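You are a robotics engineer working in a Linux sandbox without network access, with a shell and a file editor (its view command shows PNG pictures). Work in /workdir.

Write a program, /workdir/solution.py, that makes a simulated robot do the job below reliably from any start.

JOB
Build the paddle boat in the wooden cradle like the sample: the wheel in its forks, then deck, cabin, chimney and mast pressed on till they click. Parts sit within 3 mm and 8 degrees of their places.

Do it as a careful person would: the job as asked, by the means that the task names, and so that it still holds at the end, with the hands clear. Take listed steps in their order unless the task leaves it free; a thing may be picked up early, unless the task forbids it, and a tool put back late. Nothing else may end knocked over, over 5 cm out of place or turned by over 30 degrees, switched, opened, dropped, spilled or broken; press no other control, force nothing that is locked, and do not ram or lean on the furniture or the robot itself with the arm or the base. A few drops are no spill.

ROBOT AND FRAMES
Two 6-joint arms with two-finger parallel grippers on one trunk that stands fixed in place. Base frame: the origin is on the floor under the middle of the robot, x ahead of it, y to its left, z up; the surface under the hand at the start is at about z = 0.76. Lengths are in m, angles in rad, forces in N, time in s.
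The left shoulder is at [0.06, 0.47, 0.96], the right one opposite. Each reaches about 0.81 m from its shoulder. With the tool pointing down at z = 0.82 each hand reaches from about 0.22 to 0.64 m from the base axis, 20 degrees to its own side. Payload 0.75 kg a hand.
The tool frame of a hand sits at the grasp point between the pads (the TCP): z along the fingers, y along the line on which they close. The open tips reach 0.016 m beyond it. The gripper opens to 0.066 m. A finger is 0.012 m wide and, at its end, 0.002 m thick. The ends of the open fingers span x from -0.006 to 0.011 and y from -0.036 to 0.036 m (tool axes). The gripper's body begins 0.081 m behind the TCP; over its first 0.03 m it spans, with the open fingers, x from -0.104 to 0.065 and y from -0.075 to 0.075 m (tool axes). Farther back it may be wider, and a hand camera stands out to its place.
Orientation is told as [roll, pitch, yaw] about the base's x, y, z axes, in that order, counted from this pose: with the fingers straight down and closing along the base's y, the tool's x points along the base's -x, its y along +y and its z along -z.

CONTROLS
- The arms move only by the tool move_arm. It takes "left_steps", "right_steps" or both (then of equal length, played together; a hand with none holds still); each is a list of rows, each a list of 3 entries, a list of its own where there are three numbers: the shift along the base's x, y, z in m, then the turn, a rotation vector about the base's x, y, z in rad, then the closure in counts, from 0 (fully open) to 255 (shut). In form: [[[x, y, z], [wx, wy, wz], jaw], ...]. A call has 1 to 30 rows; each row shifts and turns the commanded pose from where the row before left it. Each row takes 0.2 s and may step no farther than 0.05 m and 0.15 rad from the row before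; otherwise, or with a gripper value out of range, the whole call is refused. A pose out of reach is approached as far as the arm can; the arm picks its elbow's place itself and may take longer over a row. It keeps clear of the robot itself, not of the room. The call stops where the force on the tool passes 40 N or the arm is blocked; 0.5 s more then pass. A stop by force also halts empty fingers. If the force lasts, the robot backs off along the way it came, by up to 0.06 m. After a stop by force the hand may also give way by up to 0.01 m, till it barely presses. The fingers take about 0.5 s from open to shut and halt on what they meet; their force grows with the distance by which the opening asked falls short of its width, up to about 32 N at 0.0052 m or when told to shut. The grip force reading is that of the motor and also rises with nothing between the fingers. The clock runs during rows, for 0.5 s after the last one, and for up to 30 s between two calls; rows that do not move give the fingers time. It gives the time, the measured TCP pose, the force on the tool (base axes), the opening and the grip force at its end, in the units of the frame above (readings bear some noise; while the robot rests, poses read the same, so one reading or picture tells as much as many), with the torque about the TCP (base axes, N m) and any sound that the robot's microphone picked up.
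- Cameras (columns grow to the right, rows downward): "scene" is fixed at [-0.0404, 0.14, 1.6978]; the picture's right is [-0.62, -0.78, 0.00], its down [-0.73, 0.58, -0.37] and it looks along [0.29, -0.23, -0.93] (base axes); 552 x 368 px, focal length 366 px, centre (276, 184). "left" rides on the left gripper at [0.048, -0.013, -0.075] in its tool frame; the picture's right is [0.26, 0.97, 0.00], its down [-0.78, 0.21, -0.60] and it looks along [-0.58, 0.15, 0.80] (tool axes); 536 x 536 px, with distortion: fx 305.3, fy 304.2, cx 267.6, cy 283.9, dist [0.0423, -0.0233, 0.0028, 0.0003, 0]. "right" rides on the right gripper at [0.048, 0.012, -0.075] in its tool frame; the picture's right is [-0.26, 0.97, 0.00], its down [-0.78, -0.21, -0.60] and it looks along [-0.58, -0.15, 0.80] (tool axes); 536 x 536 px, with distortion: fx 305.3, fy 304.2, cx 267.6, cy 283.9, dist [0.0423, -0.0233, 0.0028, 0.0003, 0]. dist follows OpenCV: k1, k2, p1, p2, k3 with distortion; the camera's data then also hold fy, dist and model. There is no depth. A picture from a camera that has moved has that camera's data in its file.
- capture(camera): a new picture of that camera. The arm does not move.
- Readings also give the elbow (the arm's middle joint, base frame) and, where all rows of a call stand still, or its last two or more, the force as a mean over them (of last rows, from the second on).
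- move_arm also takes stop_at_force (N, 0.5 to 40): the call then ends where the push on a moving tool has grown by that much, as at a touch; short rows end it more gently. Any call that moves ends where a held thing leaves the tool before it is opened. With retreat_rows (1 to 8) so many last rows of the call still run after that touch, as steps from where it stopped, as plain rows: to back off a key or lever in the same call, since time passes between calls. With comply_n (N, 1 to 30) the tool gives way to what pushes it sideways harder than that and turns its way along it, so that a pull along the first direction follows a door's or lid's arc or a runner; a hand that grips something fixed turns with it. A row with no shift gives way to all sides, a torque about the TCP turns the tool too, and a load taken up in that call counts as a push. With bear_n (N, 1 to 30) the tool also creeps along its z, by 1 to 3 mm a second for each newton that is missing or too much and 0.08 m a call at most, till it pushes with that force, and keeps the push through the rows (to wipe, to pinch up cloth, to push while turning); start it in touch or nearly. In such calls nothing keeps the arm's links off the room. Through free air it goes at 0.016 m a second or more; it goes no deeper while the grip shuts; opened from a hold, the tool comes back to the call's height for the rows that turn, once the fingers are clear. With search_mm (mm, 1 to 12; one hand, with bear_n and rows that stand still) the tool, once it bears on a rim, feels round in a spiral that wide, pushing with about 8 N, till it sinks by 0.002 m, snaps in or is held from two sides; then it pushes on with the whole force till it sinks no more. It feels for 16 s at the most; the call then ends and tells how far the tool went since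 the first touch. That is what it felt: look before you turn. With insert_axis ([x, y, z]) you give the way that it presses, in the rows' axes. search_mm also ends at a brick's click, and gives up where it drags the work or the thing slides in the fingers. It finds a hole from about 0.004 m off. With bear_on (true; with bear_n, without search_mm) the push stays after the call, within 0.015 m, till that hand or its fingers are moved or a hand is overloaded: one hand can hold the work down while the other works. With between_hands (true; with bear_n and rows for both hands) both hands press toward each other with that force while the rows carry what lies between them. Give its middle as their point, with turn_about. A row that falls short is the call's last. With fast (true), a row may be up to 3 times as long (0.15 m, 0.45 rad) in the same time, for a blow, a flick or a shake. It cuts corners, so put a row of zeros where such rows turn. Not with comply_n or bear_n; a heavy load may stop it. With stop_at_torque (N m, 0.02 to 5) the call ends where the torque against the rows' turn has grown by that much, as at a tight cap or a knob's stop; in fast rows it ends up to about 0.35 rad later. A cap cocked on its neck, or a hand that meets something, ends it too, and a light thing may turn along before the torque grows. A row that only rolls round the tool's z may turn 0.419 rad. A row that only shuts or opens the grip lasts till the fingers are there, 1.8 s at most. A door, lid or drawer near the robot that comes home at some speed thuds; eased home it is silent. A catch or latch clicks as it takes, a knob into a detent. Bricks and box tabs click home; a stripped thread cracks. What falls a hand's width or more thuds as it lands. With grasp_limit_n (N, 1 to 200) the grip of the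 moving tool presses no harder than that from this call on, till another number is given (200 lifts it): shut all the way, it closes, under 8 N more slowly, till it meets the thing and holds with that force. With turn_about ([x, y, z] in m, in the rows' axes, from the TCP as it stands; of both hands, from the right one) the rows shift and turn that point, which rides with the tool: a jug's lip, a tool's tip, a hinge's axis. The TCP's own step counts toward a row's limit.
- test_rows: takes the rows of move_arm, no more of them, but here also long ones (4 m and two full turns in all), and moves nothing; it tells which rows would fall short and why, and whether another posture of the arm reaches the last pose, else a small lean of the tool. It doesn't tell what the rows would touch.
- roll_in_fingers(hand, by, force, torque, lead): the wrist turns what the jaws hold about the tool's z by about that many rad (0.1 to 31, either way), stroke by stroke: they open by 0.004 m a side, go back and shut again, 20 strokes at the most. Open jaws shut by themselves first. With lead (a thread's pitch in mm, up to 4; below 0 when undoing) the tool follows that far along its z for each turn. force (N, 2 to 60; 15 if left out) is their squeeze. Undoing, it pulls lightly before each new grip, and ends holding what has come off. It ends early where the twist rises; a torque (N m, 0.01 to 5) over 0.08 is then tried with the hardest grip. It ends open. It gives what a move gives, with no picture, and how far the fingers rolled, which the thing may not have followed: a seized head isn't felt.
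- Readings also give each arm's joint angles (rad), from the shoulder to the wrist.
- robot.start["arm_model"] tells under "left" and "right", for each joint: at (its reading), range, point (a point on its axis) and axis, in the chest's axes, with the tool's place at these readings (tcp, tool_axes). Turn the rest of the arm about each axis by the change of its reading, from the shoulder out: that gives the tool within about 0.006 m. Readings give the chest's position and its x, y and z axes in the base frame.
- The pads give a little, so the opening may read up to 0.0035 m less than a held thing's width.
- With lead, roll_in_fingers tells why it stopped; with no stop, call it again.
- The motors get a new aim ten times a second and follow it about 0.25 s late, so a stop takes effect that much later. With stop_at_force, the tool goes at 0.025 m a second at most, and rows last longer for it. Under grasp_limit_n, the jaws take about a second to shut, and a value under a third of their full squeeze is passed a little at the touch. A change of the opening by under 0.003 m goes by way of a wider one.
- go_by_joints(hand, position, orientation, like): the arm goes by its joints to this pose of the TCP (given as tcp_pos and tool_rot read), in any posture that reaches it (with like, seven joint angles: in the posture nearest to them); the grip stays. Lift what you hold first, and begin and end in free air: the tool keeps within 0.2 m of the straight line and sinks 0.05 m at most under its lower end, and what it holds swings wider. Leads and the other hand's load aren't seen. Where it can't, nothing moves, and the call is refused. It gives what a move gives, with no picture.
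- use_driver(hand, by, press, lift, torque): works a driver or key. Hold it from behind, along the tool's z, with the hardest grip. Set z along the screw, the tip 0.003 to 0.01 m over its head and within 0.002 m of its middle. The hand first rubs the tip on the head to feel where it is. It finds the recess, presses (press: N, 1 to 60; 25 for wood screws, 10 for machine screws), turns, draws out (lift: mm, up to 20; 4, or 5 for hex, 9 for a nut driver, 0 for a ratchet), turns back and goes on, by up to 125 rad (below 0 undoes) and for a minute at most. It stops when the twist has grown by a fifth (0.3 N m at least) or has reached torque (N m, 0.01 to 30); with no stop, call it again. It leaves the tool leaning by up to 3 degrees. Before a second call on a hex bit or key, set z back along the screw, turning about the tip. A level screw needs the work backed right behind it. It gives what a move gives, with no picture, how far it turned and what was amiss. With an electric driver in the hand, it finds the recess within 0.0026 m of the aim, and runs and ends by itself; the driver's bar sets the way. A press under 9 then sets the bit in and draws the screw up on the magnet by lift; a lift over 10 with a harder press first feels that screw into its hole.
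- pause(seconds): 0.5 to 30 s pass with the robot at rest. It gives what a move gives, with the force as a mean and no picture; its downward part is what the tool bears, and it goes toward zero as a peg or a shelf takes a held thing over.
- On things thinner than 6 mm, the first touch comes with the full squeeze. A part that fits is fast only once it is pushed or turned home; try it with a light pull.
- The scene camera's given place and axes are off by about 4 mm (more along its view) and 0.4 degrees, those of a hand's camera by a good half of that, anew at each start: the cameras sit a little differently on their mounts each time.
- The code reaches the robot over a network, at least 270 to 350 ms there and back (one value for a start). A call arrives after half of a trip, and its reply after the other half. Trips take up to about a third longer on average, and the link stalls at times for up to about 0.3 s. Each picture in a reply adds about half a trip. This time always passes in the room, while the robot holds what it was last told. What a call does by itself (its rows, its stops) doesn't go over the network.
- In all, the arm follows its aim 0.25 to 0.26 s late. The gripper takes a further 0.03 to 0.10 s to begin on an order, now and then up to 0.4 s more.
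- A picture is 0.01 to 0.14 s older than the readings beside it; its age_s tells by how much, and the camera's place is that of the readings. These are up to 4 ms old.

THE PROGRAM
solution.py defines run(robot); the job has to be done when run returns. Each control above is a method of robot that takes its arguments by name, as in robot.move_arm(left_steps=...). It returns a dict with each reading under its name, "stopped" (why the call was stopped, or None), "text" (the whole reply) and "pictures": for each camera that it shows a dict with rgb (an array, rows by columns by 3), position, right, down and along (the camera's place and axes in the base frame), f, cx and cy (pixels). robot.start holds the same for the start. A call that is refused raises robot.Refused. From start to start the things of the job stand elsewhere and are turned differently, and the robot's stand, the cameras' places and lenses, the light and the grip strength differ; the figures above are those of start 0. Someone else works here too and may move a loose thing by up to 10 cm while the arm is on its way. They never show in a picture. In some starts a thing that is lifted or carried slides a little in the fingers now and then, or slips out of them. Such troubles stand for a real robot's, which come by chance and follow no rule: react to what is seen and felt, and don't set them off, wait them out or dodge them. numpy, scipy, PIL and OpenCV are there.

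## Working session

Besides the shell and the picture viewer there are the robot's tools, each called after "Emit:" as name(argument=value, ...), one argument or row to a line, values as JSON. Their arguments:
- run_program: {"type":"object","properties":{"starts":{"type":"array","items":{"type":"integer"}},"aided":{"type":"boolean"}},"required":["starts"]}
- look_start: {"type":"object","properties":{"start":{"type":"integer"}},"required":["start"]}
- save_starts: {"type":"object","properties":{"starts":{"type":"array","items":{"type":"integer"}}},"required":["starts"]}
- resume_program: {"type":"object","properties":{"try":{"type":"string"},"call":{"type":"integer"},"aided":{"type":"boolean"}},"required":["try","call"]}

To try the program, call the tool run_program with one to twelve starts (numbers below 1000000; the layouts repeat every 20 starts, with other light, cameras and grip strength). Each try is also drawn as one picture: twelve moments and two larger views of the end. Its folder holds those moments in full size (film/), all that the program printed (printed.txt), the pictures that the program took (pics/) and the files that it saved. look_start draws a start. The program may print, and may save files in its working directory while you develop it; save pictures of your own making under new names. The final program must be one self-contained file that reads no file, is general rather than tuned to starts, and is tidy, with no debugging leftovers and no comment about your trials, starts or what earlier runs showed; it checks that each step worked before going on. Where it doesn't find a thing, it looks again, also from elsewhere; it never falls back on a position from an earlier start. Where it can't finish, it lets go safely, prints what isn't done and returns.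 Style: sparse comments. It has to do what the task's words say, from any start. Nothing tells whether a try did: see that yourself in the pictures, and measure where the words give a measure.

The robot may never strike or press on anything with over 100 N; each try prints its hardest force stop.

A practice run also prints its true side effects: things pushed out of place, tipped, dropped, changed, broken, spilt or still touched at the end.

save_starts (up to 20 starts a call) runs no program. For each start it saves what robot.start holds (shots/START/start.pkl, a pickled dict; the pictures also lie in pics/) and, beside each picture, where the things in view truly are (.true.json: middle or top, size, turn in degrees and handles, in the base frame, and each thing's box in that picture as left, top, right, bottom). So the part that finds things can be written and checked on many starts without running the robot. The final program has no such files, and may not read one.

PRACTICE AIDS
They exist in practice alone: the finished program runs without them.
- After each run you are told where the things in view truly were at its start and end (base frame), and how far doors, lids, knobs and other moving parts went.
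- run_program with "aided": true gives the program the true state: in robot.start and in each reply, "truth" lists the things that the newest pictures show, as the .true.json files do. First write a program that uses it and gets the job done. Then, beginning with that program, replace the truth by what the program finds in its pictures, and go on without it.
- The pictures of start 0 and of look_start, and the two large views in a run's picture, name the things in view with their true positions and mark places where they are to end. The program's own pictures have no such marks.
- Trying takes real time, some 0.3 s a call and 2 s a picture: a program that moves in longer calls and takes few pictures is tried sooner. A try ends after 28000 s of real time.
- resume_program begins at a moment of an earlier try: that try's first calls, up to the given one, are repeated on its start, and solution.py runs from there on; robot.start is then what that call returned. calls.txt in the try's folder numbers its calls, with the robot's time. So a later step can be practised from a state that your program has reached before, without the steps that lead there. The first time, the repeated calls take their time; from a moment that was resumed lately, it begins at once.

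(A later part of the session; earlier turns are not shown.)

```bash
cd /workdir; sed -n 520,630p src/g_job.py; cat src/d_arm.py
```

```text
                world.shed()
            raise
        if not self.take_as_fitted(world.boat):
            self.carry_out(world.boat)
        if not world.adrift:
            self.review()

    def step(self):
        """Does the next thing that is to be done. Tells whether there was one."""
        world = self.world
        if not self.surveyed:
            self.survey()
        if not world.adrift:
            self.latch()
        loose = [world.boat] * world.adrift + [part for part in world.parts if not part.in_place]
        for part in loose[1:]:
            if part.pose is not None and distance(part.shape, part.pose, BERTH, world.cradle.pose) < 22:
                if part.stay is None:
                    self.find(part)
                if world.on_cradle(part) or Planner(world, part).boxed_in():
                    if world.adrift or not world.deck.in_place or not self.take_as_fitted(part):
                        self.carry_out(part, aside=True)
                    return True
        if world.adrift:
            self.reseat()
        elif loose:
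            self.find(loose[0])
            if not self.take_as_fitted(loose[0]):
                self.carry_out(loose[0])
        elif abs(self.skew) > MOST_SKEW:
            self.turn_mast()
        else:
            # Sounds that come together are heard as one, so after a pop the count of clicks is not sure.
            self.latch(thoroughly=self.link.pops > 0)
            self.review()
            return False
        return True

    def put_away(self, arm):
        """Lays the held part on the table, or failing that on whatever is below it."""
        world = self.world
        try:
            world.park(world.other(arm))
            self.lay_down(arm, Planner(world, arm.held).way_down(arm), measure=False)
        except Trouble as why:
            print(why)
            if arm.held:
                H = arm.hand()
                while min(world.gaps(arm, H, arm.width)) > 3 and arm.solve(shift(z=-2) @ H) is not None:
                    H = shift(z=-2) @ H
                arm.line(H)
                self.let_go(arm, min(arm.width + 12, 66))

    def free_hands(self):
        """Puts down what is still held, and lifts the hands clear."""
        for arm in self.arms:
            part = arm.held
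            if part and arm.width < 2:
                T = arm.hand() @ arm.grip
                part.pose, arm.held = shift(z=TABLE + 15 - part.middle(T)[2]) @ T, None
            elif part and part.clicked:
                self.let_go(arm, min(arm.width + 18, 66))
            if not arm.held and arm.jaw == 255:
                arm.set_jaw(min(arm.width + 14, 66))
            if min(self.world.gaps(arm, arm.hand(), arm.width)) < 22:
                arm.back_off(40)
        for arm in self.arms:
            if arm.held:
                self.put_away(arm)

    def recover(self, troubles):
        self.free_hands()
        if self.world.boat and not self.world.adrift:
            self.review()
        if self.surveyed and troubles % 3 == 0:
            self.take_stock()

    def build(self):
        world, troubles, tidy, done = self.world, 0, True, False
        for _ in range(MOST_STEPS):
            try:
                if not tidy:
                    self.recover(troubles)
                tidy = True
                done = not self.step()
            except (Trouble, np.linalg.LinAlgError, cv2.error) as why:
                print(why)
                troubles, tidy = troubles + 1, False
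            if done or troubles > MOST_TROUBLES:
                break
        try:
            self.free_hands()
            for arm in self.arms:
                world.park(arm)
        except Trouble as why:
            print(why)
        missing = [part.name for part in world.parts if not part.in_place]
        if missing:
            print("Not fitted: " + ", ".join(missing))
        elif not done:
            print("All parts are on, but the boat does not sit in the cradle as the sample shows.")
        elif self.link.snaps - self.link.pops < len(TOPS):
            print("All parts sit in their places, but not all of them were heard to click.")
        else:
            print("The boat is built.")


def run(robot):
    Job(robot).build()


# ---------------------------------------------------------------- the arms

JOINTS = [0, 1, 3, 4, 5, 6]
DOWNWARD = np.diag([-1.0, 1.0, -1.0])
TIPS = shift(3.2, 0, 16.3)
# A joint comes to rest short of its command by its play, and gives way to the arm's weight.
PLAY = np.array([0.0027, 0.0185, 0.0075, 0.0023, 0.0032, 0.003])
SAG = np.array([0.0, 0.0225, 0.009, 0.14, 0.035, 0.0])
STIFFNESS = np.array([500.0, 500, 500, 100, 100, 100])
RUN_UP = np.array([0.008, 0.025, 0.015, 0.01, 0.01, 0.012])
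DRIFT = np.array([0.0, 0.0, 0.0, 0.0, -0.0027, 0.0])
LIFT = np.array([0.0, -1.0, 0.0, 0.0, 1.0, 0.0])
# The robot's own trunk: the slab that the arms stand on, and their feet.
TRUNK = Shape([box(-200, 184, -650, 650, 700, 837, BLACK)]
              + [cylinder(90, 837, 1000, BLACK).moved(shift(60, y)) for y in (470, -470)], step=50)


class Trouble(Exception):
    """A step did not work; the job goes on from what is then seen."""


class Link:
    """The robot, with its latest readings."""

    def __init__(self, robot):
        self.robot, self.reading = robot, robot.start
        self.snaps = self.pops = 0

    def call(self, control, **arguments):
        try:
            self.reading = getattr(self.robot, control)(**arguments)
        except self.robot.Refused as why:
            raise Trouble(f"the robot refused a move: {why}")
        heard = str(self.reading.get("heard"))
        self.snaps += heard.count("snap") + heard.count("click")
        self.pops += heard.count("pop")
        dbg(self.reading.get("heard") and "  heard " + heard, self.reading["stopped"])
        return self.reading

    def picture(self, camera):
        return self.robot.capture(camera=camera)["pictures"][camera]


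def jaw_counts(width):
    return int(np.clip(round(255 * (1 - width / 66)), 0, 255))


def trunk_gap(shape, T):
    return float(TRUNK.depth(apply(T, shape.spots)).min())


def attitude(yaw, lean=0.0):
    """The hand's turn: pointing down, leant away from its camera, then turned about the vertical."""
    return rot_z(yaw) @ rot_y(-lean) @ DOWNWARD


class Arm:
    def __init__(self, link, side):
        self.link, self.side = link, side
        start = link.robot.start
        model = start["arm_model"][side]
        chest = pose(np.array(start["chest axes"]).T, 1000 * np.array(start["chest position"]))
        self.at = np.array(model["at"])[JOINTS]
        self.limits = np.array(model["range"])[JOINTS] + [0.12, -0.12]
        self.limits[2, 0], self.limits[4, 0] = 0.3, 0.3
        self.points = apply(chest, 1000 * np.array(model["point"])[JOINTS])
        self.axes = unit(np.array(model["axis"])[JOINTS] @ chest[:3, :3].T)
        u, _, vt = np.linalg.svd(np.array(model["tool_axes"]).T)
        self.tcp = chest @ pose(u @ vt, 1000 * np.array(model["tcp"]))
        self.shoulder = self.points[1]
        self.wrist = apply(inv(self.tcp), self.points[4])
        self.offsets, self.tool = np.zeros(6), TIPS
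        self.sign = np.sign(self.shoulder[1])
        self.camera = inv(self.tcp_read()) @ View(start["pictures"][side]).pose
        self.mount, self.known = inv(TIPS) @ self.camera, None
        self.aim, self.jaw = self.q, 0
        self.held = self.grip = self.taken = None

    def tcp_read(self):
        turn, place = (self.link.reading[self.side + key] for key in ("_tool_rot", "_tcp_pos"))
        return pose(Rotation.from_euler("xyz", turn).as_matrix() @ DOWNWARD, 1000 * np.array(place))

    def angles_at(self, T):
        """The joint angles as a reading of the TCP tells them, which is finer than their own reading."""
        q = np.array(self.link.reading[self.side + "_joint angles"])[JOINTS]
        for _ in range(2):
            here, axes, points = self.chain(q)
            q = q + np.linalg.solve(np.c_[np.cross(axes, here[:3, 3] - points), axes].T, gap(T, here))
        return q

    @property
    def q(self):
        if self.known is None or self.known[0] is not self.link.reading:
            self.known = self.link.reading, self.angles_at(self.tcp_read())
        return self.known[1].copy()

    @property
    def width(self):
        return 1000 * self.link.reading[self.side + "_gripper_width"]

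    @property
    def borne(self):
        """The upward push on the hand."""
        return self.link.reading[self.side + "_force"][2]

    def chain(self, q):
        """The TCP's pose and the joints' axes and places at these angles."""
        R, p = np.eye(3), np.zeros(3)
        axes, points = np.zeros((6, 3)), np.zeros((6, 3))
        for k in range(6):
            axes[k], points[k] = R @ self.axes[k], R @ self.points[k] + p
            R = R @ rot(self.axes[k] * (q[k] - self.at[k]))
            p = points[k] - R @ self.points[k]
        return pose(R, p) @ self.tcp, axes, points

    def hand(self, q=None):
        """Where the fingertips truly are at these readings."""
        return self.chain((self.q if q is None else q) + self.offsets)[0] @ self.tool

    def jacobian(self, q, point):
        _, axes, points = self.chain(q + self.offsets)
        return np.c_[np.cross(axes, point - points), axes].T

    def solve(self, H):
        """The readings at which the hand is at H, with the elbow up, or None."""
        T = H @ inv(self.tool)
        a, d = self.axes, np.zeros(6)
        upper, fore = self.points[2] - self.shoulder, self.points[4] - self.points[2]
        goal = apply(T, self.wrist) - self.shoulder
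        bend = (goal @ goal - upper @ upper - fore @ fore) / (2 * norm(upper) * norm(fore))
        if abs(bend) > 1:
            return None
        d[0] = turn_about(a[0], upper + fore, goal)
        d[2] = np.arccos(bend) - turn_about(a[2], upper, fore)
        R1, R3 = rot(a[0] * d[0]), rot(a[2] * d[2])
        d[1] = turn_about(a[1], upper + R3 @ fore, R1.T @ goal)
        M = (R1 @ rot(a[1] * d[1]) @ R3).T @ T[:3, :3] @ self.tcp[:3, :3].T
        d[4] = np.arccos(np.clip(a[3] @ M @ a[5], -1, 1)) - turn_about(a[4], a[3], a[5])
        R5 = rot(a[4] * d[4])
        d[3] = turn_about(a[3], R5 @ a[5], M @ a[5])
        d[5] = turn_about(a[5], a[4], (rot(a[3] * d[3]) @ R5).T @ M @ a[4])
        q = wrap(self.at + d - self.offsets)
        return q if self.allows(q) else None

    def allows(self, q, margin=0.0):
        return bool(((q > self.limits[:, 0] + margin) & (q < self.limits[:, 1] - margin)).all())

    def is_held_back(self, shape, H):
        """Whether the robot, which goes by its readings, would keep the hand from H to clear its trunk."""
        return trunk_gap(shape, self.chain(self.reach(H))[0] @ TIPS) < -2

    def strain(self, q):
        """How awkward a posture is."""
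        return float((max(0, 1.35 - q[2]) / 0.35) ** 2 + (max(0, 0.7 - q[4]) / 0.35) ** 2
                     + (max(0, q[4] - 1.9) / 0.2) ** 2 + (q[3] / 2.2) ** 2 + (q[5] / 2.7) ** 6)

    def sag(self, q):
        T, axes, points = self.chain(q)
        masses = ((points[2], 2, 0.9), (points[4], 4, 0.9), (apply(T, (0, 0, -110)), 6, 1.0))
        return SAG * [sum(m * cross(p - points[k], UP) @ axes[k] for p, last, m in masses if k < last) / 1000
                      for k in range(6)]

    def send(self, aims, **options):
        """Plays commanded joint angles, a row or more for each."""
        rows, last = [], self.chain(self.aim)[0]
        for a, b in zip([self.aim] + aims, aims):
            step = gap(self.chain(b)[0], last)
            n = int(max(norm(step[:3]) / 46, norm(step[3:]) / 0.138)) + 1
            for k in range(1, n + 1):
                T = self.chain(a + (b - a) * k / n)[0]
                step, last = gap(T, last), T
                rows.append([(step[:3] / 1000).tolist(), step[3:].tolist(), self.jaw])
        for k in range(0, len(rows), 30):
            reply = self.link.call("move_arm", **{self.side + "_steps": rows[k:k + 30]}, **options)
            if reply["stopped"]:
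                self.aim = self.q
                raise Trouble("the arm was stopped: " + reply["stopped"])
        self.aim = aims[-1]

    def follow(self, path, trust=1.0, drift=0.0):
        """Moves through these readings, leading each joint by its play. Learns from where the joints end."""
        last, aims, way = self.q, [], np.zeros(6)
        for q in path:
            way = np.clip(way + (q - last) / 0.0006, -1, 1)
            aims.append(q + self.sag(q) + PLAY * way - drift)
            last = q
        self.send(aims + aims[-1:])
        lead = self.aim - self.q - self.sag(self.q)
        likely = np.where(np.abs(way) == 1, PLAY * way, np.clip(lead, -PLAY, PLAY))
        self.aim = self.aim + trust * (likely - lead)

    def lower(self, path):
        """Goes down through these readings, to end in touch."""
        self.follow(path, 0, DRIFT)

    def eased(self, a, b, speed):
        """Readings from a to b along which the hand starts and ends gently; speed in mm a row."""
        steps = [gap(self.hand(a + (b - a) * (k + 1) / 4), self.hand(a + (b - a) * k / 4)) for k in range(4)]
        n = int(1.25 * 4 * max(max(norm(s[:3]) / speed, norm(s[3:]) / 0.135) for s in steps)) + 1
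        t = np.arange(1, n + 1) / n
        return [a + (b - a) * s for s in 0.5 * t + 0.5 * (3 * t * t - 2 * t ** 3)]

    def line(self, H, speed=12.0, trust=1.0):
        """Moves the hand straight to H."""
        here = self.hand()
        step = gap(H, here)
        n = int(max(norm(step[:3]) / speed, norm(step[3:]) / 0.1)) + 1
        self.follow([self.reach(nudged(here, step * k / n)) for k in range(1, n + 1)], trust)

    def back_off(self, by, speed=10.0):
        """Draws the hand back along its fingers, or as nearly so as the arm can."""
        here = self.hand()
        inward = unit(self.shoulder - here[:3, 3]) * (1, 1, 0)
        ways = [unit(way + k * inward) for k in (0, 0.3, 1) for way in (-here[:3, 2], UP)]
        ends = [shift(*(by * way)) @ here for way in ways]
        self.line(next((H for H in ends if self.solve(H) is not None), ends[0]), speed)

    def creep(self, goal, joints, rest=None):
        """Brings some joints to the goal with a run-up, since they stick over short steps; the others keep to rest."""
        q = self.q
        moving = np.isin(np.arange(6), joints)
        goal = np.where(moving, goal, q)
        way = np.where((goal >= q) | np.isin(np.arange(6), (1, 2)), 1, -1)
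        start = goal - way * np.maximum(RUN_UP, way * (goal - q)) * moving
        path = [start] * 2 * bool(norm(start - q) > 1e-9) + [start + (goal - start) * s for s in (0.4, 0.75, 1)]
        self.follow(path, 0.6, 0.0 if rest is None else (q - rest) * ~moving)

    def trim(self, H, point, firm, joints):
        """The readings that bring the hand nearest to H by these joints alone, and the miss that is left."""
        q, P = self.q, shift(*point)
        for _ in range(2):
            here = self.hand(q) @ P
            J, r = self.jacobian(q, here[:3, 3])[:, joints], gap(H @ P, here)
            d = np.linalg.solve(J.T @ firm @ J, J.T @ firm @ r)
            q[joints] += d
        r = r - J @ d
        return q, float(np.sqrt(r @ firm @ r))

    def poise(self, H, point, firm, above):
        """Brings the hand to rest above H, so that the shoulder alone lowers it to there, as finely as firm says."""
        P = shift(*point)
        off = gap(H @ P, self.hand() @ P)
        if norm(off[:2]) > 7 or norm(off[3:]) > 4 * DEG:
            self.line(shift(z=max(-off[2], above + 5)) @ H, 6)
        for attempt in range(9):
            if self.trim(H, point, firm, [1])[1] < 1 + 0.1 * attempt:
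                return
            q, left = self.trim(H, point, firm, [1, 3, 4, 5])
            high = gap(self.hand(np.where(np.arange(6) == 1, self.q, q)) @ P, H @ P)[2]
            if left < 0.75 + 0.05 * attempt and high > 0.6 * above:
                self.creep(q, [k for k in (3, 4, 5) if abs(q[k] - self.q[k]) > 0.0008])
            else:
                q = self.reach(H)
                q[1] += above / self.jacobian(q, H[:3, 3])[2, 1]
                self.creep(q, range(6))

    def reach(self, H):
        q = self.solve(H)
        if q is None:
            raise Trouble("the place is out of reach")
        return q

    def push(self, q, point, force):
        """Makes a point of the hand, which was in touch at the readings q, bear down with about this force."""
        torque = -force * self.jacobian(q, apply(self.hand(q), point))[2] / 1000
        self.send([q + self.sag(q) + torque / STIFFNESS + PLAY * np.clip(torque / STIFFNESS / PLAY, -1, 1)] * 3)

    def steered(self, H, point):
        """The readings to aim at so that the wrist slides a point, which is in touch, to its place at H."""
        q = self.trim(H, point, firmness((0.3, 0.3, 2), 2), [3, 4, 5])[0]
        return q + PLAY * np.clip((q - self.q) / 0.002, -1, 1)

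    def wipe(self, step, force):
        """Moves by the step while bearing down."""
        rows = [[(s * step / 1000).tolist(), [0, 0, 0], self.jaw] for s in [0] * 3 + [1 / 8] * 8]
        self.link.call("move_arm", **{self.side + "_steps": rows}, bear_n=force)
        self.aim = self.q + self.sag(self.q)

    def set_jaw(self, width, relax=False):
        self.jaw, q = jaw_counts(width), self.q
        self.send([q + self.sag(q) if relax else self.aim] * 5)

    def view(self, picture=None):
        view = View(picture or self.link.picture(self.side))
        view.arm, view.q, view.opening = self, self.angles_at(view.pose @ inv(self.camera)), self.width
        return self.place_view(view)

    def place_view(self, view):
        view.pose = self.hand(view.q) @ self.mount
        view.blind = grown(view.paint(finger_solids(view.opening), self.hand(view.q)), 2)
        return view

    def fit_mount(self, views):
        """Finds the camera's place on the hand from the outline of the fingers."""
        mount, firm = self.mount, firmness(2.5, 0.15)
        for reaches in ((25, 18, 12), (8, 5, 3, 2)):
            info, pull = np.zeros((6, 6)), np.zeros(6)
            for view in views:
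                bare = copy.copy(view)
                bare.pose, bare.blind = mount, np.zeros_like(view.blind)
                camera = pose(None, mount[:3, 3])
                fingers = joined([(Shape(finger_solids(view.opening)), inv(camera))], 1.5)
                fit = Fit([bare], fingers, camera, firm, reaches)
                if fit.share > 0.4:
                    info += fit.info
                    pull += fit.info @ gap(fit.pose, camera)
            d = np.linalg.solve(info + firm, pull)
            mount = nudged(mount, -d)
        self.mount = mount
```

```bash
cd /workdir; cat src/e_world.py
```

```text
# ---------------------------------------------------------------- what is where

WORK_AREA = np.array([[170.0, -470], [700, 600]])
OFFSETS = np.diag((np.array([2.0, 1.0, 1.0, 3.5, 2.0, 3.0]) * DEG) ** -2)
# How a part may have slipped in the fingers: down and aside in mm, and turned in degrees.
SLIPS = [(0, 0, 0), (5, 0, 0), (0, 0, 9), (0, 0, -9), (11, 0, 0), (-6, 0, 0), (0, 4, 0), (0, -4, 0), (6, 0, 9),
         (6, 0, -9), (0, 0, 20), (0, 0, -20)]
# How the boat may ride on the cradle's posts: its roll and pitch in degrees.
LISTS = [(0, 0), (7, 0), (-7, 0), (0, 7), (0, -7), (16, 0), (-16, 0)]
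SEATED = firmness((0.8, 0.8, 0.3), (0.4, 0.3, 0.6))
CELL = 4.0
BERTH = Shape([box(-92, 92, -40, 40, 0, 60, WOOD)], step=8)
CAMERA_NOISE = np.linalg.inv(firmness(0.25, 0.08))


def sliding_way(hand):
    """The way in which a part slides out between the fingers, in the hand's axes."""
    return unit(hand[2, :3] * (-1, 0, -1))


def depth_kept(view, hand):
    """A firmness along the line of sight, where one picture tells little about a thin part."""
    ray = np.r_[unit(apply(inv(hand), view.pose[:3, 3])), 0, 0, 0]
    return np.outer(ray, ray) / 0.5 ** 2


class Stay:
    """A spell in which a thing keeps still, with what the hands' cameras saw of it."""

    def __init__(self, T, firm):
        self.pose, self.anchor, self.firm, self.sights = T, T, firm, []


class World:
    def __init__(self, link, arms):
        self.link, self.arms = link, arms
        self.parts = make_parts()
        self.hull, self.wheel, self.deck, self.cabin, self.chimney, self.mast = self.parts
        self.cradle = Thing("cradle", cradle_shape(), [WOOD], spins=2)
        self.rack = Thing("rack", rack_shape(), [WOOD], spins=2)
        self.sample = Thing("sample", sample_shape(self.parts), [p.colours[0] for p in self.parts])
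        self.things = [self.sample, self.cradle, self.rack] + self.parts
        self.boat, self.stays = None, []
        self.feet, self.table, self.uncluttered = np.zeros((0, 2)), None, None

    @property
    def adrift(self):
        """Whether the boat is out of its place; it is then one loose part."""
        return self.boat is not None and not self.boat.in_place

    def placed(self, but=()):
        things = [t for t in self.things if not t.in_place] + [self.boat] if self.adrift else self.things
        return [t for t in things if t.pose is not None and t not in but]

    def home(self, part):
        return (self.cradle if part.name == "hull" else self.boat or self.cradle).pose @ part.home

    # -------- calibration

    def begin_stay(self, thing, T, firm=firmness(30, 20)):
        """Notes that the thing now keeps still at about T; if it lies flat, its height and tilt are known."""
        for R, level in itertools.product(thing.rests, (TABLE, TABLE + PLATE)):
            flat = thing.resting(turn_onto(T[:3, :3] @ R[2], UP) @ T[:3, :3], *thing.middle(T)[:2], level)
            off = gap(flat, T)
            if np.abs(R[2]).max() > 0.9999 and abs(off[2]) < 2 and norm(off[3:]) < 3 * DEG:
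                T, firm = flat, firmness((30, 30, 0.6), (0.3, 0.3, 20))
                break
        thing.pose, thing.stay = T, Stay(T, firm)
        self.stays.append(thing.stay)

    def note(self, thing, view, fit):
        axes = both_ways(view.pose)
        seen = inv(view.pose) @ fit.pose
        spread = np.linalg.inv(0.4 * axes.T @ fit.info @ axes + firmness(50, 30))
        noise = lever(seen[:3, 3]) @ CAMERA_NOISE @ lever(seen[:3, 3]).T
        if thing.round:
            spread[3:, 3:] += np.outer(seen[:3, 2], seen[:3, 2])
        thing.stay.sights.append((view.arm, view.q, seen, np.linalg.inv(spread + noise)))

    def adjust(self, rounds=3):
        """Finds the joints' offsets and the things' poses that agree best with all that was seen."""
        stays = [s for s in self.stays if s.sights]
        for turn in range(rounds):
            n = 24 + 6 * len(stays)
            H, g = np.zeros((n, n)), np.zeros(n)

            def add(index, J, weight, r):
                H[np.ix_(index, index)] += J.T @ weight @ J
                g[index] += J.T @ weight @ r

            for k, arm in enumerate(self.arms):
                J = arm.jacobian(arm.at, arm.tcp[:3, 3])[:3] / 10
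                add(12 * k + np.arange(6), np.eye(6), OFFSETS + J.T @ J, arm.offsets)
                add(12 * k + np.arange(6, 12), np.eye(6), firmness(0.7, 0.15), gap(inv(TIPS) @ arm.tool, np.eye(4)))
            for k, stay in enumerate(stays):
                own = 24 + 6 * k + np.arange(6)
                add(own, np.eye(6), stay.firm, gap(stay.pose, stay.anchor))
                for arm, q, seen, weight in stay.sights:
                    hand = arm.hand(q)
                    T, axes = hand @ arm.mount @ seen, both_ways(hand @ arm.mount)
                    r, weight = gap(T, stay.pose), axes @ weight @ axes.T
                    J = np.c_[arm.jacobian(q, T[:3, 3]), lever(T[:3, 3] - hand[:3, 3]) @ both_ways(hand), -np.eye(6)]
                    doubt = 1 + (r @ weight @ r / 25 if turn >= rounds - 3 else 0)
                    add(np.r_[12 * self.arms.index(arm) + np.arange(12), own], J, weight / doubt, r)
            d = -np.linalg.solve(H, g)
            for k, arm in enumerate(self.arms):
                arm.offsets = arm.offsets + d[12 * k:12 * k + 6]
                arm.tool = arm.tool @ nudged(np.eye(4), d[12 * k + 6:12 * k + 12])
            for k, stay in enumerate(stays):
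                stay.pose = nudged(stay.pose, d[24 + 6 * k:30 + 6 * k])
        for thing in self.things + [self.boat]:
            if thing and thing.stay:
                thing.pose = thing.stay.pose
        self.move_with_boat()

    def calibrate(self, arm, views):
        """Finds the cradle in each view, however far the arm is from its readings, and then the arm's offsets."""
        cradle, pairs = self.cradle, []
        for view in views:
            starts = [cradle.pose] + [T for _, T in self.candidates(view, cradle, cradle.middle(), 80)[:1]]
            starts = [T @ S for T in starts for S in cradle.twins]
            fits = [Fit([view], cradle.shape, T, firmness(20, 4), (30, 22, 15, 10, 7, 5, 3, 2)) for T in starts]
            ends = [[f for f in fits if (f.pose[:3, 0] @ cradle.pose[:3, 0] > 0) == same] for same in (True, False)]
            pairs.append([max(end, key=lambda f: f.share + f.inner) for end in ends])
        pairs = [(view, pair) for view, pair in zip(views, pairs) if max(f.share for f in pair) > 0.5]
        if len(pairs) < 3:
            return False
        k = 0
        if cradle.stay is None:
            k = int(sum(b.share + b.inner - a.share - a.inner for _, (a, b) in pairs) > 0)
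            self.begin_stay(cradle, cradle.pose @ cradle.twins[k])
        before = list(cradle.stay.sights)
        for view, pair in pairs:
            self.note(cradle, view, pair[k])
        self.adjust(6)
        cradle.stay.sights = before
        good = [self.refit(cradle, arm.place_view(view), adjust=False) is not None for view in views]
        self.adjust()
        return sum(good) >= 3

    # -------- seeing

    def in_front(self, thing):
        """The shapes that may hide a thing, with their poses."""
        own = [p for p in self.parts if thing is self.boat and p.in_place and p is not self.wheel]
        others = [(t.shape, t.pose) for t in self.placed(own + [thing]) if t.stay or t.in_place or t is self.sample]
        return others + [(a.held.shape, a.hand() @ a.grip) for a in self.arms if a.held not in (None, thing)]

    def hidden(self, view, thing):
        """The pixels that tell nothing about a thing: fingers, arms, and other things of its colours."""
        own = sum(view.likeness(c) for c in thing.colours) > 0.5
        dark = (view.likeness(BLACK) > 0.5) & (view.blind == 0)
        if BLACK in thing.colours:
            r = 15 * view.f[0] / max(view.pose[2, 3] - TABLE - 38, 60)
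            dark = grown(grown(~dark, r) == 0, r + 2) > 0
        out = (view.blind > 0) | dark
        for other in self.placed([thing]):
            labels = view.paint(other.shape.solids, other.pose)
            margin = (4 if other.stay else 8) * view.pixels_per_mm(other.middle())
            out |= grown(np.isin(labels, np.add(thing.colours, 1)), min(margin, 25)) > 0
            if other is self.sample or other.in_place:
                out |= (labels > 0) & ~own
        return out

    def candidates(self, view, thing, near=None, within=60.0):
        """Scored poses for the thing in one view, best first."""
        hidden, out = self.hidden(view, thing), []
        for spot, seed in blobs(view, thing, hidden, TABLE + 10):
            for level, under in self.levels(thing):
                point = view.on_level([view.pixels(spot)], level + 10)[0]
                if not ((point[:2] > WORK_AREA[0]) & (point[:2] < WORK_AREA[1])).all():
                    continue
                if under and (np.abs(apply(inv(under.pose), point) - under.shape.middle)
                              > under.shape.high - under.shape.middle + 14)[:2].any():
                    continue
                if near is None or norm(point[:2] - near[:2]) < within:
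                    out += guesses(view, thing, point, seed, hidden, level, 2 if near is None else None)
        return sorted(out, key=lambda t: -t[0])

    def levels(self, thing):
        """The heights on which a thing may lie, each with what it would lie on."""
        out = [(TABLE, None)]
        if thing.grips and self.cradle.pose is not None:
            out.append((TABLE + PLATE, self.cradle))
            if self.boat and not self.adrift:
                out.append((TABLE + PLATE + (DECK_TOP if self.deck.in_place else RIM), self.boat))
        return out

    def likely_poses(self, thing, views):
        """Rough poses for the thing, the one that most views agree on first."""
        least = 0.25 if thing.grips else 0.4
        groups = [[(s, T, thing.middle(T)) for s, T in self.candidates(view, thing) if s > least] for view in views]

        def support(candidate):
            return candidate[0] + sum(max([s for s, _, p in group if norm(p - candidate[2]) < 22], default=0)
                                      for group in groups)

        out = []
        for _, T, p in sorted(sum(groups, []), key=support, reverse=True):
            if all(norm(p - thing.middle(S)) > 45 for S in out):
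                out.append(T)
        return out

    def locate_roughly(self, thing, views):
        thing.pose, thing.stay = next(iter(self.likely_poses(thing, views)), None), None

    def scene(self):
        """A picture from the fixed camera, which is placed by the cradle once that is known."""
        for arm in self.arms:
            self.park(arm)
        return self.place_scene(View(self.link.picture("scene")))

    def place_scene(self, view):
        cradle = self.cradle
        if cradle.stay:
            for _, T in self.candidates(view, cradle, cradle.middle(), 70)[:1]:
                start = shift(*(cradle.middle(T) - cradle.middle())) @ cradle.pose
                fit = Fit([view], cradle.shape, start, firmness((8, 8, 2), (0.1, 0.1, 0.5)), (4, 3, 2))
                if fit.share > 0.5:
                    view.pose = cradle.pose @ inv(fit.pose) @ view.pose
        return view

    def agreement(self, view, thing, T):
        """How well the thing at T covers its colour in the view, and the share of it that is in sight."""
        if apply(inv(view.pose), thing.middle(T))[2] < 30 or not view.within(view.pixels(thing.middle(T)), -60):
            return 0.0, 0.0
        hidden, own = self.hidden(view, thing), view.paint(thing.shape.solids, T) > 0
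        seed = sum((spot for _, spot in blobs(view, thing, hidden, thing.middle(T)[2]) if spot[own].any()), own)
        return Patch(view, thing, thing.middle(T), hidden, seed).overlap(T)

    def identify(self, thing, views, within=60.0):
        """Finds how the thing lies from close views of where it is thought to be."""
        near = thing.middle()
        starts = [thing.pose] + [T for view in views for _, T in self.candidates(view, thing, near, within)[:7]]
        if thing is self.mast and thing.pose[2, 2] > 0.9:
            starts += [thing.pose @ pose(rot_z(a * DEG)) for a in range(30, 360, 30)]
        others, best, tried = self.in_front(thing), None, []
        for T in starts:
            if any(self.alike(thing, T, S, 3, 10) for S in tried):
                continue
            tried.append(T)
            fit = Fit(views, thing.shape, T, firmness(5, 12 if thing is self.mast else 5), (10, 7, 5, 3, 2), others)
            if fit.count < 20 or fit.share < 0.35:
                continue
            each = [Fit([view], thing.shape, fit.pose, firmness(1, 0.7), (4, 3, 2), others) for view in views]
            share = sum(f.count for f in each) / max(sum(f.expected for f in each), 1)
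            cover = [self.agreement(view, thing, f.pose) for view, f in zip(views, each)]
            overlap = sum(a * b for a, b in cover) / max(sum(b for _, b in cover), 0.3)
            usual = thing is not self.mast and abs(fit.pose[2, 2] - thing.rests[0][2, 2]) < 0.2
            score = share + overlap + 0.4 * np.mean([f.inner for f in each]) + 0.12 * usual
            dbg2("    guess", np.round(thing.middle(fit.pose)), np.round(fit.pose[2, :3], 2), fit.share, share, overlap, [round(f.inner, 2) for f in each], score)
            if share > 0.55 and overlap > 0.5 and (best is None or score > best[0]):
                best = score, fit.pose
        if best is None:
            return False
        self.begin_stay(thing, best[1])
        for view in views:
            self.refit(thing, view, adjust=False)
        self.adjust()
        return bool(thing.stay.sights)

    @staticmethod
    def alike(thing, A, B, mm, degrees):
        if thing.round:
            ends = angle_between(A[:3, 2], B[:3, 2])
            turn = min(ends, np.pi - ends) if thing.name == "wheel" else ends
        else:
            turn = min(norm(gap(A @ S, B)[3:]) for S in thing.twins)
        return norm(thing.middle(A) - thing.middle(B)) < mm and turn < degrees * DEG

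    def refit(self, thing, view, adjust=True, reaches=(6, 4, 3, 2)):
        """Measures a still thing anew. Gives its pose as it is for the hand just now, or None if it is not there."""
        fit = Fit([view], thing.shape, thing.pose, firmness(3, 3), reaches, self.in_front(thing))
        if fit.count < 14 or fit.share < 0.55:
            return None
        self.note(thing, view, fit)
        if not adjust:
            return fit.pose
        back = inv(view.pose)
        self.adjust(2)
        view.arm.place_view(view)
        info = 0.4 * fit.info
        off = gap(view.pose @ back @ fit.pose, thing.pose)
        return nudged(thing.pose, np.linalg.solve(info + firmness(0.4, 0.3), info @ off))

    def trued(self, view):
        """The view, placed so that it shows the cradle just where that is known to be."""
        T = self.refit(self.cradle, view.arm.place_view(view))
        if T is not None:
            view.pose = self.cradle.pose @ inv(T) @ view.pose
        return view

    def base(self, view):
        """The pose of the boat, or of the empty cradle, as the view shows it; None if too little of it is seen."""
        T = self.refit(self.cradle, view)
        return self.refit(self.boat, view) if self.boat and self.boat.in_place else T

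    def grow_boat(self, T):
        """Makes one thing of the parts that are fitted; it is at about T."""
        firm = [p for p in self.parts if p.in_place and p is not self.wheel]
        self.boat = Thing("hull", joined([(p.shape, p.home) for p in firm]), [p.colours[0] for p in firm],
                          home=np.eye(4), grips=boat_grips())
        self.boat.in_place = True
        self.settle_boat(T)

    def settle_boat(self, T=None):
        """Notes that the boat was touched and now keeps still."""
        self.boat.pose = self.boat.pose if T is None else T
        self.boat.stay = Stay(self.boat.pose, SEATED)
        self.stays.append(self.boat.stay)
        self.move_with_boat()

    def move_with_boat(self):
        for part in self.parts:
            if part.in_place and not self.adrift:
                part.pose, part.stay = self.boat.pose @ part.home, None

    def shed(self):
        """Takes it that the part fitted last has come off the boat, which is out of its place."""
        last = [part for part in self.parts if part.in_place][-1]
        last.in_place, last.clicked, last.pose, self.boat = False, False, None, None
        if last is not self.hull:
            self.grow_boat(self.cradle.pose)
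            self.boat.in_place, self.boat.pose, self.boat.stay = False, None, None

    def seated(self, views):
        """Measures the boat in trued views. Tells whether it sits in the cradle, for all that they show."""
        boat, seat, others = self.boat, self.cradle.pose, self.in_front(self.boat)
        if not views or self.on_cradle(self.deck):
            return True
        fit = Fit(views, boat.shape, seat, SEATED, (5, 3, 2), others)
        if fit.share < 0.8:
            starts = [seat @ pose(rot_x(a * DEG) @ rot_y(b * DEG), (-b, 0, abs(a + b) / 2)) for a, b in LISTS]
            loose = max((Fit(views, boat.shape, T, firmness(4, 5), (12, 8, 5, 3, 2), others) for T in starts),
                        key=lambda f: f.merit)
            fit = loose if loose.merit > fit.merit + 0.2 * fit.expected else fit
        dbg("  seat", mmdeg(gap(inv(seat) @ fit.pose, np.eye(4))), fit.share, fit.count)
        self.settle_boat(fit.pose)
        return fit.expected < 100 or (fit.share > 0.5 and self.alike(boat, fit.pose, seat, 2.8, 3))

    def fit_held(self, views, part, hand, T, firm, others):
        """Fits a part that is at about T; firm holds about the hand's fingertips."""
        to_part = lever(T[:3, 3] - hand[:3, 3]) @ both_ways(hand)
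        spread = to_part @ np.linalg.inv(firm) @ to_part.T
        spread[3:, 3:] += (part is self.mast) * (12 * DEG) ** 2 * np.outer(T[:3, 2], T[:3, 2])
        return Fit(views, part.shape, T, np.linalg.inv(spread), (16, 11, 7, 5, 3, 2), others)

    def seek_held(self, views, part, hand, T, firm, others):
        """The best fit of a part that may have slid or turned in the hand."""
        down = sliding_way(hand)
        starts = [hand @ pose(rot_y(degrees * DEG), mm * down + aside * cross(Y, down)) @ inv(hand) @ T
                  for mm, aside, degrees in SLIPS]
        if part is self.mast:
            starts[1:1] = [T @ pose(rot_z(degrees * DEG)) for degrees in (18, -18, 40, -40)]
        fits = []
        for S in starts:
            fits.append(self.fit_held(views, part, hand, S, firm, others))
            if fits[-1].share > 0.86 and (part is not self.mast or len(fits) > 4):
                break

        def slip(fit):
            roll = abs(heading(inv(T) @ fit.pose)) / DEG * (part is self.mast)
            return norm(part.middle(fit.pose) - part.middle(T)) + 0.6 * roll

        # Of fits that are about as good, the one with the least slip is the likeliest.
        return max(fits, key=lambda f: f.merit - 0.006 * f.expected * slip(f))

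    def measure_grip(self, arm, views):
        """Finds how the part sits in the fingers; the first view is the hand's own. Tells whether it is there."""
        part, hand = arm.held, arm.hand(views[0].q)
        down = np.r_[sliding_way(hand), 0, 0, 0]
        spread = np.linalg.inv(firmness((0.8, 0.6, 0.8) if len(views) == 1 else 2.5, (2, 3, 2)))
        firm = np.linalg.inv(spread + 2.5 ** 2 * np.outer(down, down))
        if len(views) == 1 and part in (self.chimney, self.mast):
            firm += depth_kept(views[0], hand)
        fit = self.seek_held(views, part, hand, hand @ arm.taken, firm, self.in_front(part))
        if fit.share < 0.55 or fit.count < 14:
            return False
        arm.grip = inv(hand) @ fit.pose
        if len(views) > 1 or not self.alike(part, arm.grip, arm.taken, 2.5, 6):
            dbg("  slid" if len(views) == 1 else "  watched", mmdeg(gap(arm.grip, arm.taken)), fit.share)
            arm.taken = arm.grip
        return True

    # -------- room

    def room(self, shape, T, but=()):
        """The gap between a shape at T and the things on the table or the robot's trunk."""
        return min([max(trunk_gap(shape, T), 0)] + [distance(shape, T, t.shape, t.pose) for t in self.placed(but)])

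    def on_cradle(self, part):
        """Whether a loose part lies where the boat is to be built."""
        if part.pose is None or part.in_place:
            return False
        return distance(part.shape, part.pose, BERTH, self.cradle.pose) < 1

    def note_table(self, views):
        """Maps the bare table: what is pale in the views and lies among the things that stand on it."""
        size = ((WORK_AREA[1] - WORK_AREA[0]) / CELL).astype(int)
        cells = np.stack(np.meshgrid(*map(np.arange, size), indexing="ij"), -1)
        ground = np.dstack([WORK_AREA[0] + CELL * cells, np.full(size, TABLE)])
        pale, seen = np.zeros(size), np.zeros(size)
        for view in views:
            uv = view.pixels(ground)
            free = view.within(uv) & (sample(view.blind, uv) == 0)
            hsv = sample(view.hsv, uv)
            pale += free & (hsv[..., 1] < 0.22) & (hsv[..., 2] > 0.4)
            seen += free
        feet = np.concatenate([apply(t.pose, t.shape.corners) for t in self.placed()])
        self.feet = np.r_[self.feet, feet[:, 1::-1]]
        among, known = np.zeros(size, np.uint8), np.zeros(size, np.uint8)
        cv2.fillConvexPoly(among, cv2.convexHull(((self.feet - WORK_AREA[0, ::-1]) / CELL).astype(np.int32)), 1)
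        for thing in self.placed():
            corners = (apply(thing.pose, thing.shape.corners)[:, :2] - WORK_AREA[0]) / CELL
            cv2.fillConvexPoly(known, cv2.convexHull(corners[:, ::-1].astype(np.int32)), 1)
        bare = cv2.medianBlur(((pale > 0.4 * seen) | (grown(known, 12 / CELL) > 0)).astype(np.uint8), 5)
        self.uncluttered = cv2.distanceTransform(bare, cv2.DIST_L2, 3) * CELL
        self.table = cv2.distanceTransform(bare & grown(among, 10 / CELL), cv2.DIST_L2, 3) * CELL

    @staticmethod
    def least_on(chart, points):
        cells = np.clip(((points[:, :2] - WORK_AREA[0]) / CELL).astype(int), 0, np.subtract(chart.shape, 1))
        return chart[cells[:, 0], cells[:, 1]].min()

    def is_bare(self, part, T):
        return self.least_on(self.table, apply(T, part.shape.corners)) > 8 and self.room(part.shape, T, [part]) > 12

    def bare_spots(self, part):
        """Places for the part's middle on the bare table, each with the room there is round it."""
        out, least = [], min(part.shape.high - part.shape.low) / 2 + 14
        others = self.placed([part])
        for x, y in itertools.product(*(np.arange(*WORK_AREA[:, k], 25.0) for k in (0, 1))):
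            spare = min(self.least_on(self.table, np.array([[x, y]])), TRUNK.depth([(x, y, TABLE)])[0] - 35)
            for t in others if spare > least else ():
                local = apply(inv(t.pose), (x, y, TABLE + 8))
                spare = min(spare, norm(local - np.clip(local, t.shape.low, t.shape.high)))
            if spare > least:
                out.append((x, y, spare - least))
        return out

    def gaps(self, arm, H, opening, but=()):
        """The gaps from the hand at H, with what it holds, to the things and the other hand, and to the table."""
        shapes = [(hand_shape(round(opening)), H)] + ([(arm.held.shape, H @ arm.grip)] if arm.held else [])
        other = self.other(arm)
        theirs = [(hand_shape(round(other.width)), other.hand())]
        theirs += [(other.held.shape, other.hand() @ other.grip)] if other.held else []
        least = min(min([self.room(s, T, but)] + [distance(s, T, *o) for o in theirs]) for s, T in shapes)
        return least, min(apply(T, s.corners)[:, 2].min() for s, T in shapes) - TABLE

    def other(self, arm):
        return self.arms[1 - self.arms.index(arm)]

    def route(self, arm, goal, opening):
        """Readings through which the arm gets to the goal with room to spare, as low as it can."""
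        def spare(q):
            things, table = self.gaps(arm, arm.hand(q), opening)
            return min(things, table - 18)

        start = arm.q
        ends = [(arm.hand(q)[:3, 3], spare(q) - 1.5) for q in (start, goal)]

        def clear(a, b, margin):
            step = gap(arm.hand(a), arm.hand(b))
            n = int(norm(step[:3]) / (margin + 1) + norm(step[3:]) / 0.15) + 2
            for k in sorted(range(1, n + 1), key=lambda k: abs(k - n / 2)):
                q = a + (b - a) * k / n
                tip = arm.hand(q)[:3, 3]
                if spare(q) < min([margin] + [least + max(norm(tip - p) - 10, 0) * margin / 70 for p, least in ends]):
                    return False
            return True

        def risen(q):
            H = arm.hand(q)
            ups = [q + k * LIFT for k in (0.06, 0.12, 0.2, 0.3, 0.42)]
            ups += [arm.solve(shift(z=z) @ H) for z in (45, 100)]
            ups += [arm.solve(shift(0, aside * arm.sign, 40) @ H @ shift(z=-50)) for aside in (0, 70)]
            return [q] + [up for up in ups if up is not None and arm.allows(up)]

        ups = sorted(itertools.product(risen(start), risen(goal)), key=lambda ab: sum(arm.hand(q)[2, 3] for q in ab))
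        for margin in (17, 7):
            upright = functools.cache(lambda a, b: a == b or clear(np.array(a), np.array(b), margin))
            for a, b in ups:
                if upright(tuple(start), tuple(a)) and upright(tuple(b), tuple(goal)) and clear(a, b, margin):
                    return [leg for leg in ((start, a), (a, b), (b, goal)) if norm(leg[0] - leg[1]) > 1e-6]
        return None

    def travel(self, arm, H, opening=None):
        goal = arm.solve(H)
        legs = None if goal is None else self.route(arm, goal, max(arm.width, opening or 0))
        if legs is None:
            raise Trouble("there is no free way for the hand")
        if opening is not None:
            arm.jaw = jaw_counts(opening)
        arm.follow([q for a, b in legs for q in arm.eased(a, b, 30 if arm.held else 40)] or [goal])

    def park(self, arm):
        H = pose(attitude(-0.5 * arm.sign), (300, 400 * arm.sign, TABLE + 230))
        if norm(arm.hand()[:3, 3] - H[:3, 3]) > 40:
            self.travel(arm, H, None if arm.held else 66)

    def viewpoint(self, arm, point, reach, before=(), but=(), spread=False, leans=(-30, -15, 0, 15, 30)):
        """A pose from which the hand's camera sees the point well, unlike the poses before."""
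        ray = arm.mount[:3, :3] @ unit([0, -0.46, 1])
        facing = np.arctan2(*(point - arm.shoulder)[1::-1])
        found = []
        for turn, lean, far in itertools.product(range(-150, 151, 30), leans, (1, 1.25)):
            R = attitude(facing + turn * DEG, lean * DEG)
            H = pose(R, point - R @ (arm.mount[:3, 3] + ray * reach * far))
            q = arm.solve(H)
            if q is None or apply(H, (0, 0, -216))[2] < TABLE + 165:
                continue
            cost = 0.5 * arm.strain(q) + 0.15 * norm(q - arm.q) + 2 * (far - 1) + 0.3 * (1 + (R @ ray)[2]) / 0.2
            for B in before:
                cost += 3 * max(0, 1 - angle_between(R @ ray, B[:3, :3] @ ray) / (42 * DEG))
                cost += spread * 2 * max(0, 1 - norm(gap(H, B)[3:]) / (75 * DEG))
            found.append((cost, H))
        other = self.other(arm)
        screens = [(t.shape, inv(t.pose), -8) for t in self.placed(but) if t is self.sample or t.in_place]
        screens += [(hand_shape(round(other.width)), inv(other.hand()), 0), (TRUNK, np.eye(4), -8)]
        for _, H in sorted(found, key=lambda t: t[0]):
            eye = (H @ arm.mount)[:3, 3]
            blocked = any(shape.first_hit(apply(back, eye), apply(back, [point]), margin)[0][0] < 0.9
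                          for shape, back, margin in screens)
            things, table = self.gaps(arm, H, 66)
            if not blocked and things > 22 and table > 45 and self.route(arm, arm.solve(H), 66) is not None:
                return H
        return None

    def views_of(self, arm, point, reach, count, but=(), spread=False, before=()):
        self.park(self.other(arm))
        poses, views = list(before), []
        for _ in range(count):
            H = self.viewpoint(arm, point, reach, poses, but, spread)
            if H is not None:
                self.travel(arm, H, 66)
                poses.append(H)
                views.append(arm.view())
        return views

    def nearest_arm(self, point):
        return min(self.arms, key=lambda a: norm(point - a.shoulder) + 1000 * (a.held is not None))
```

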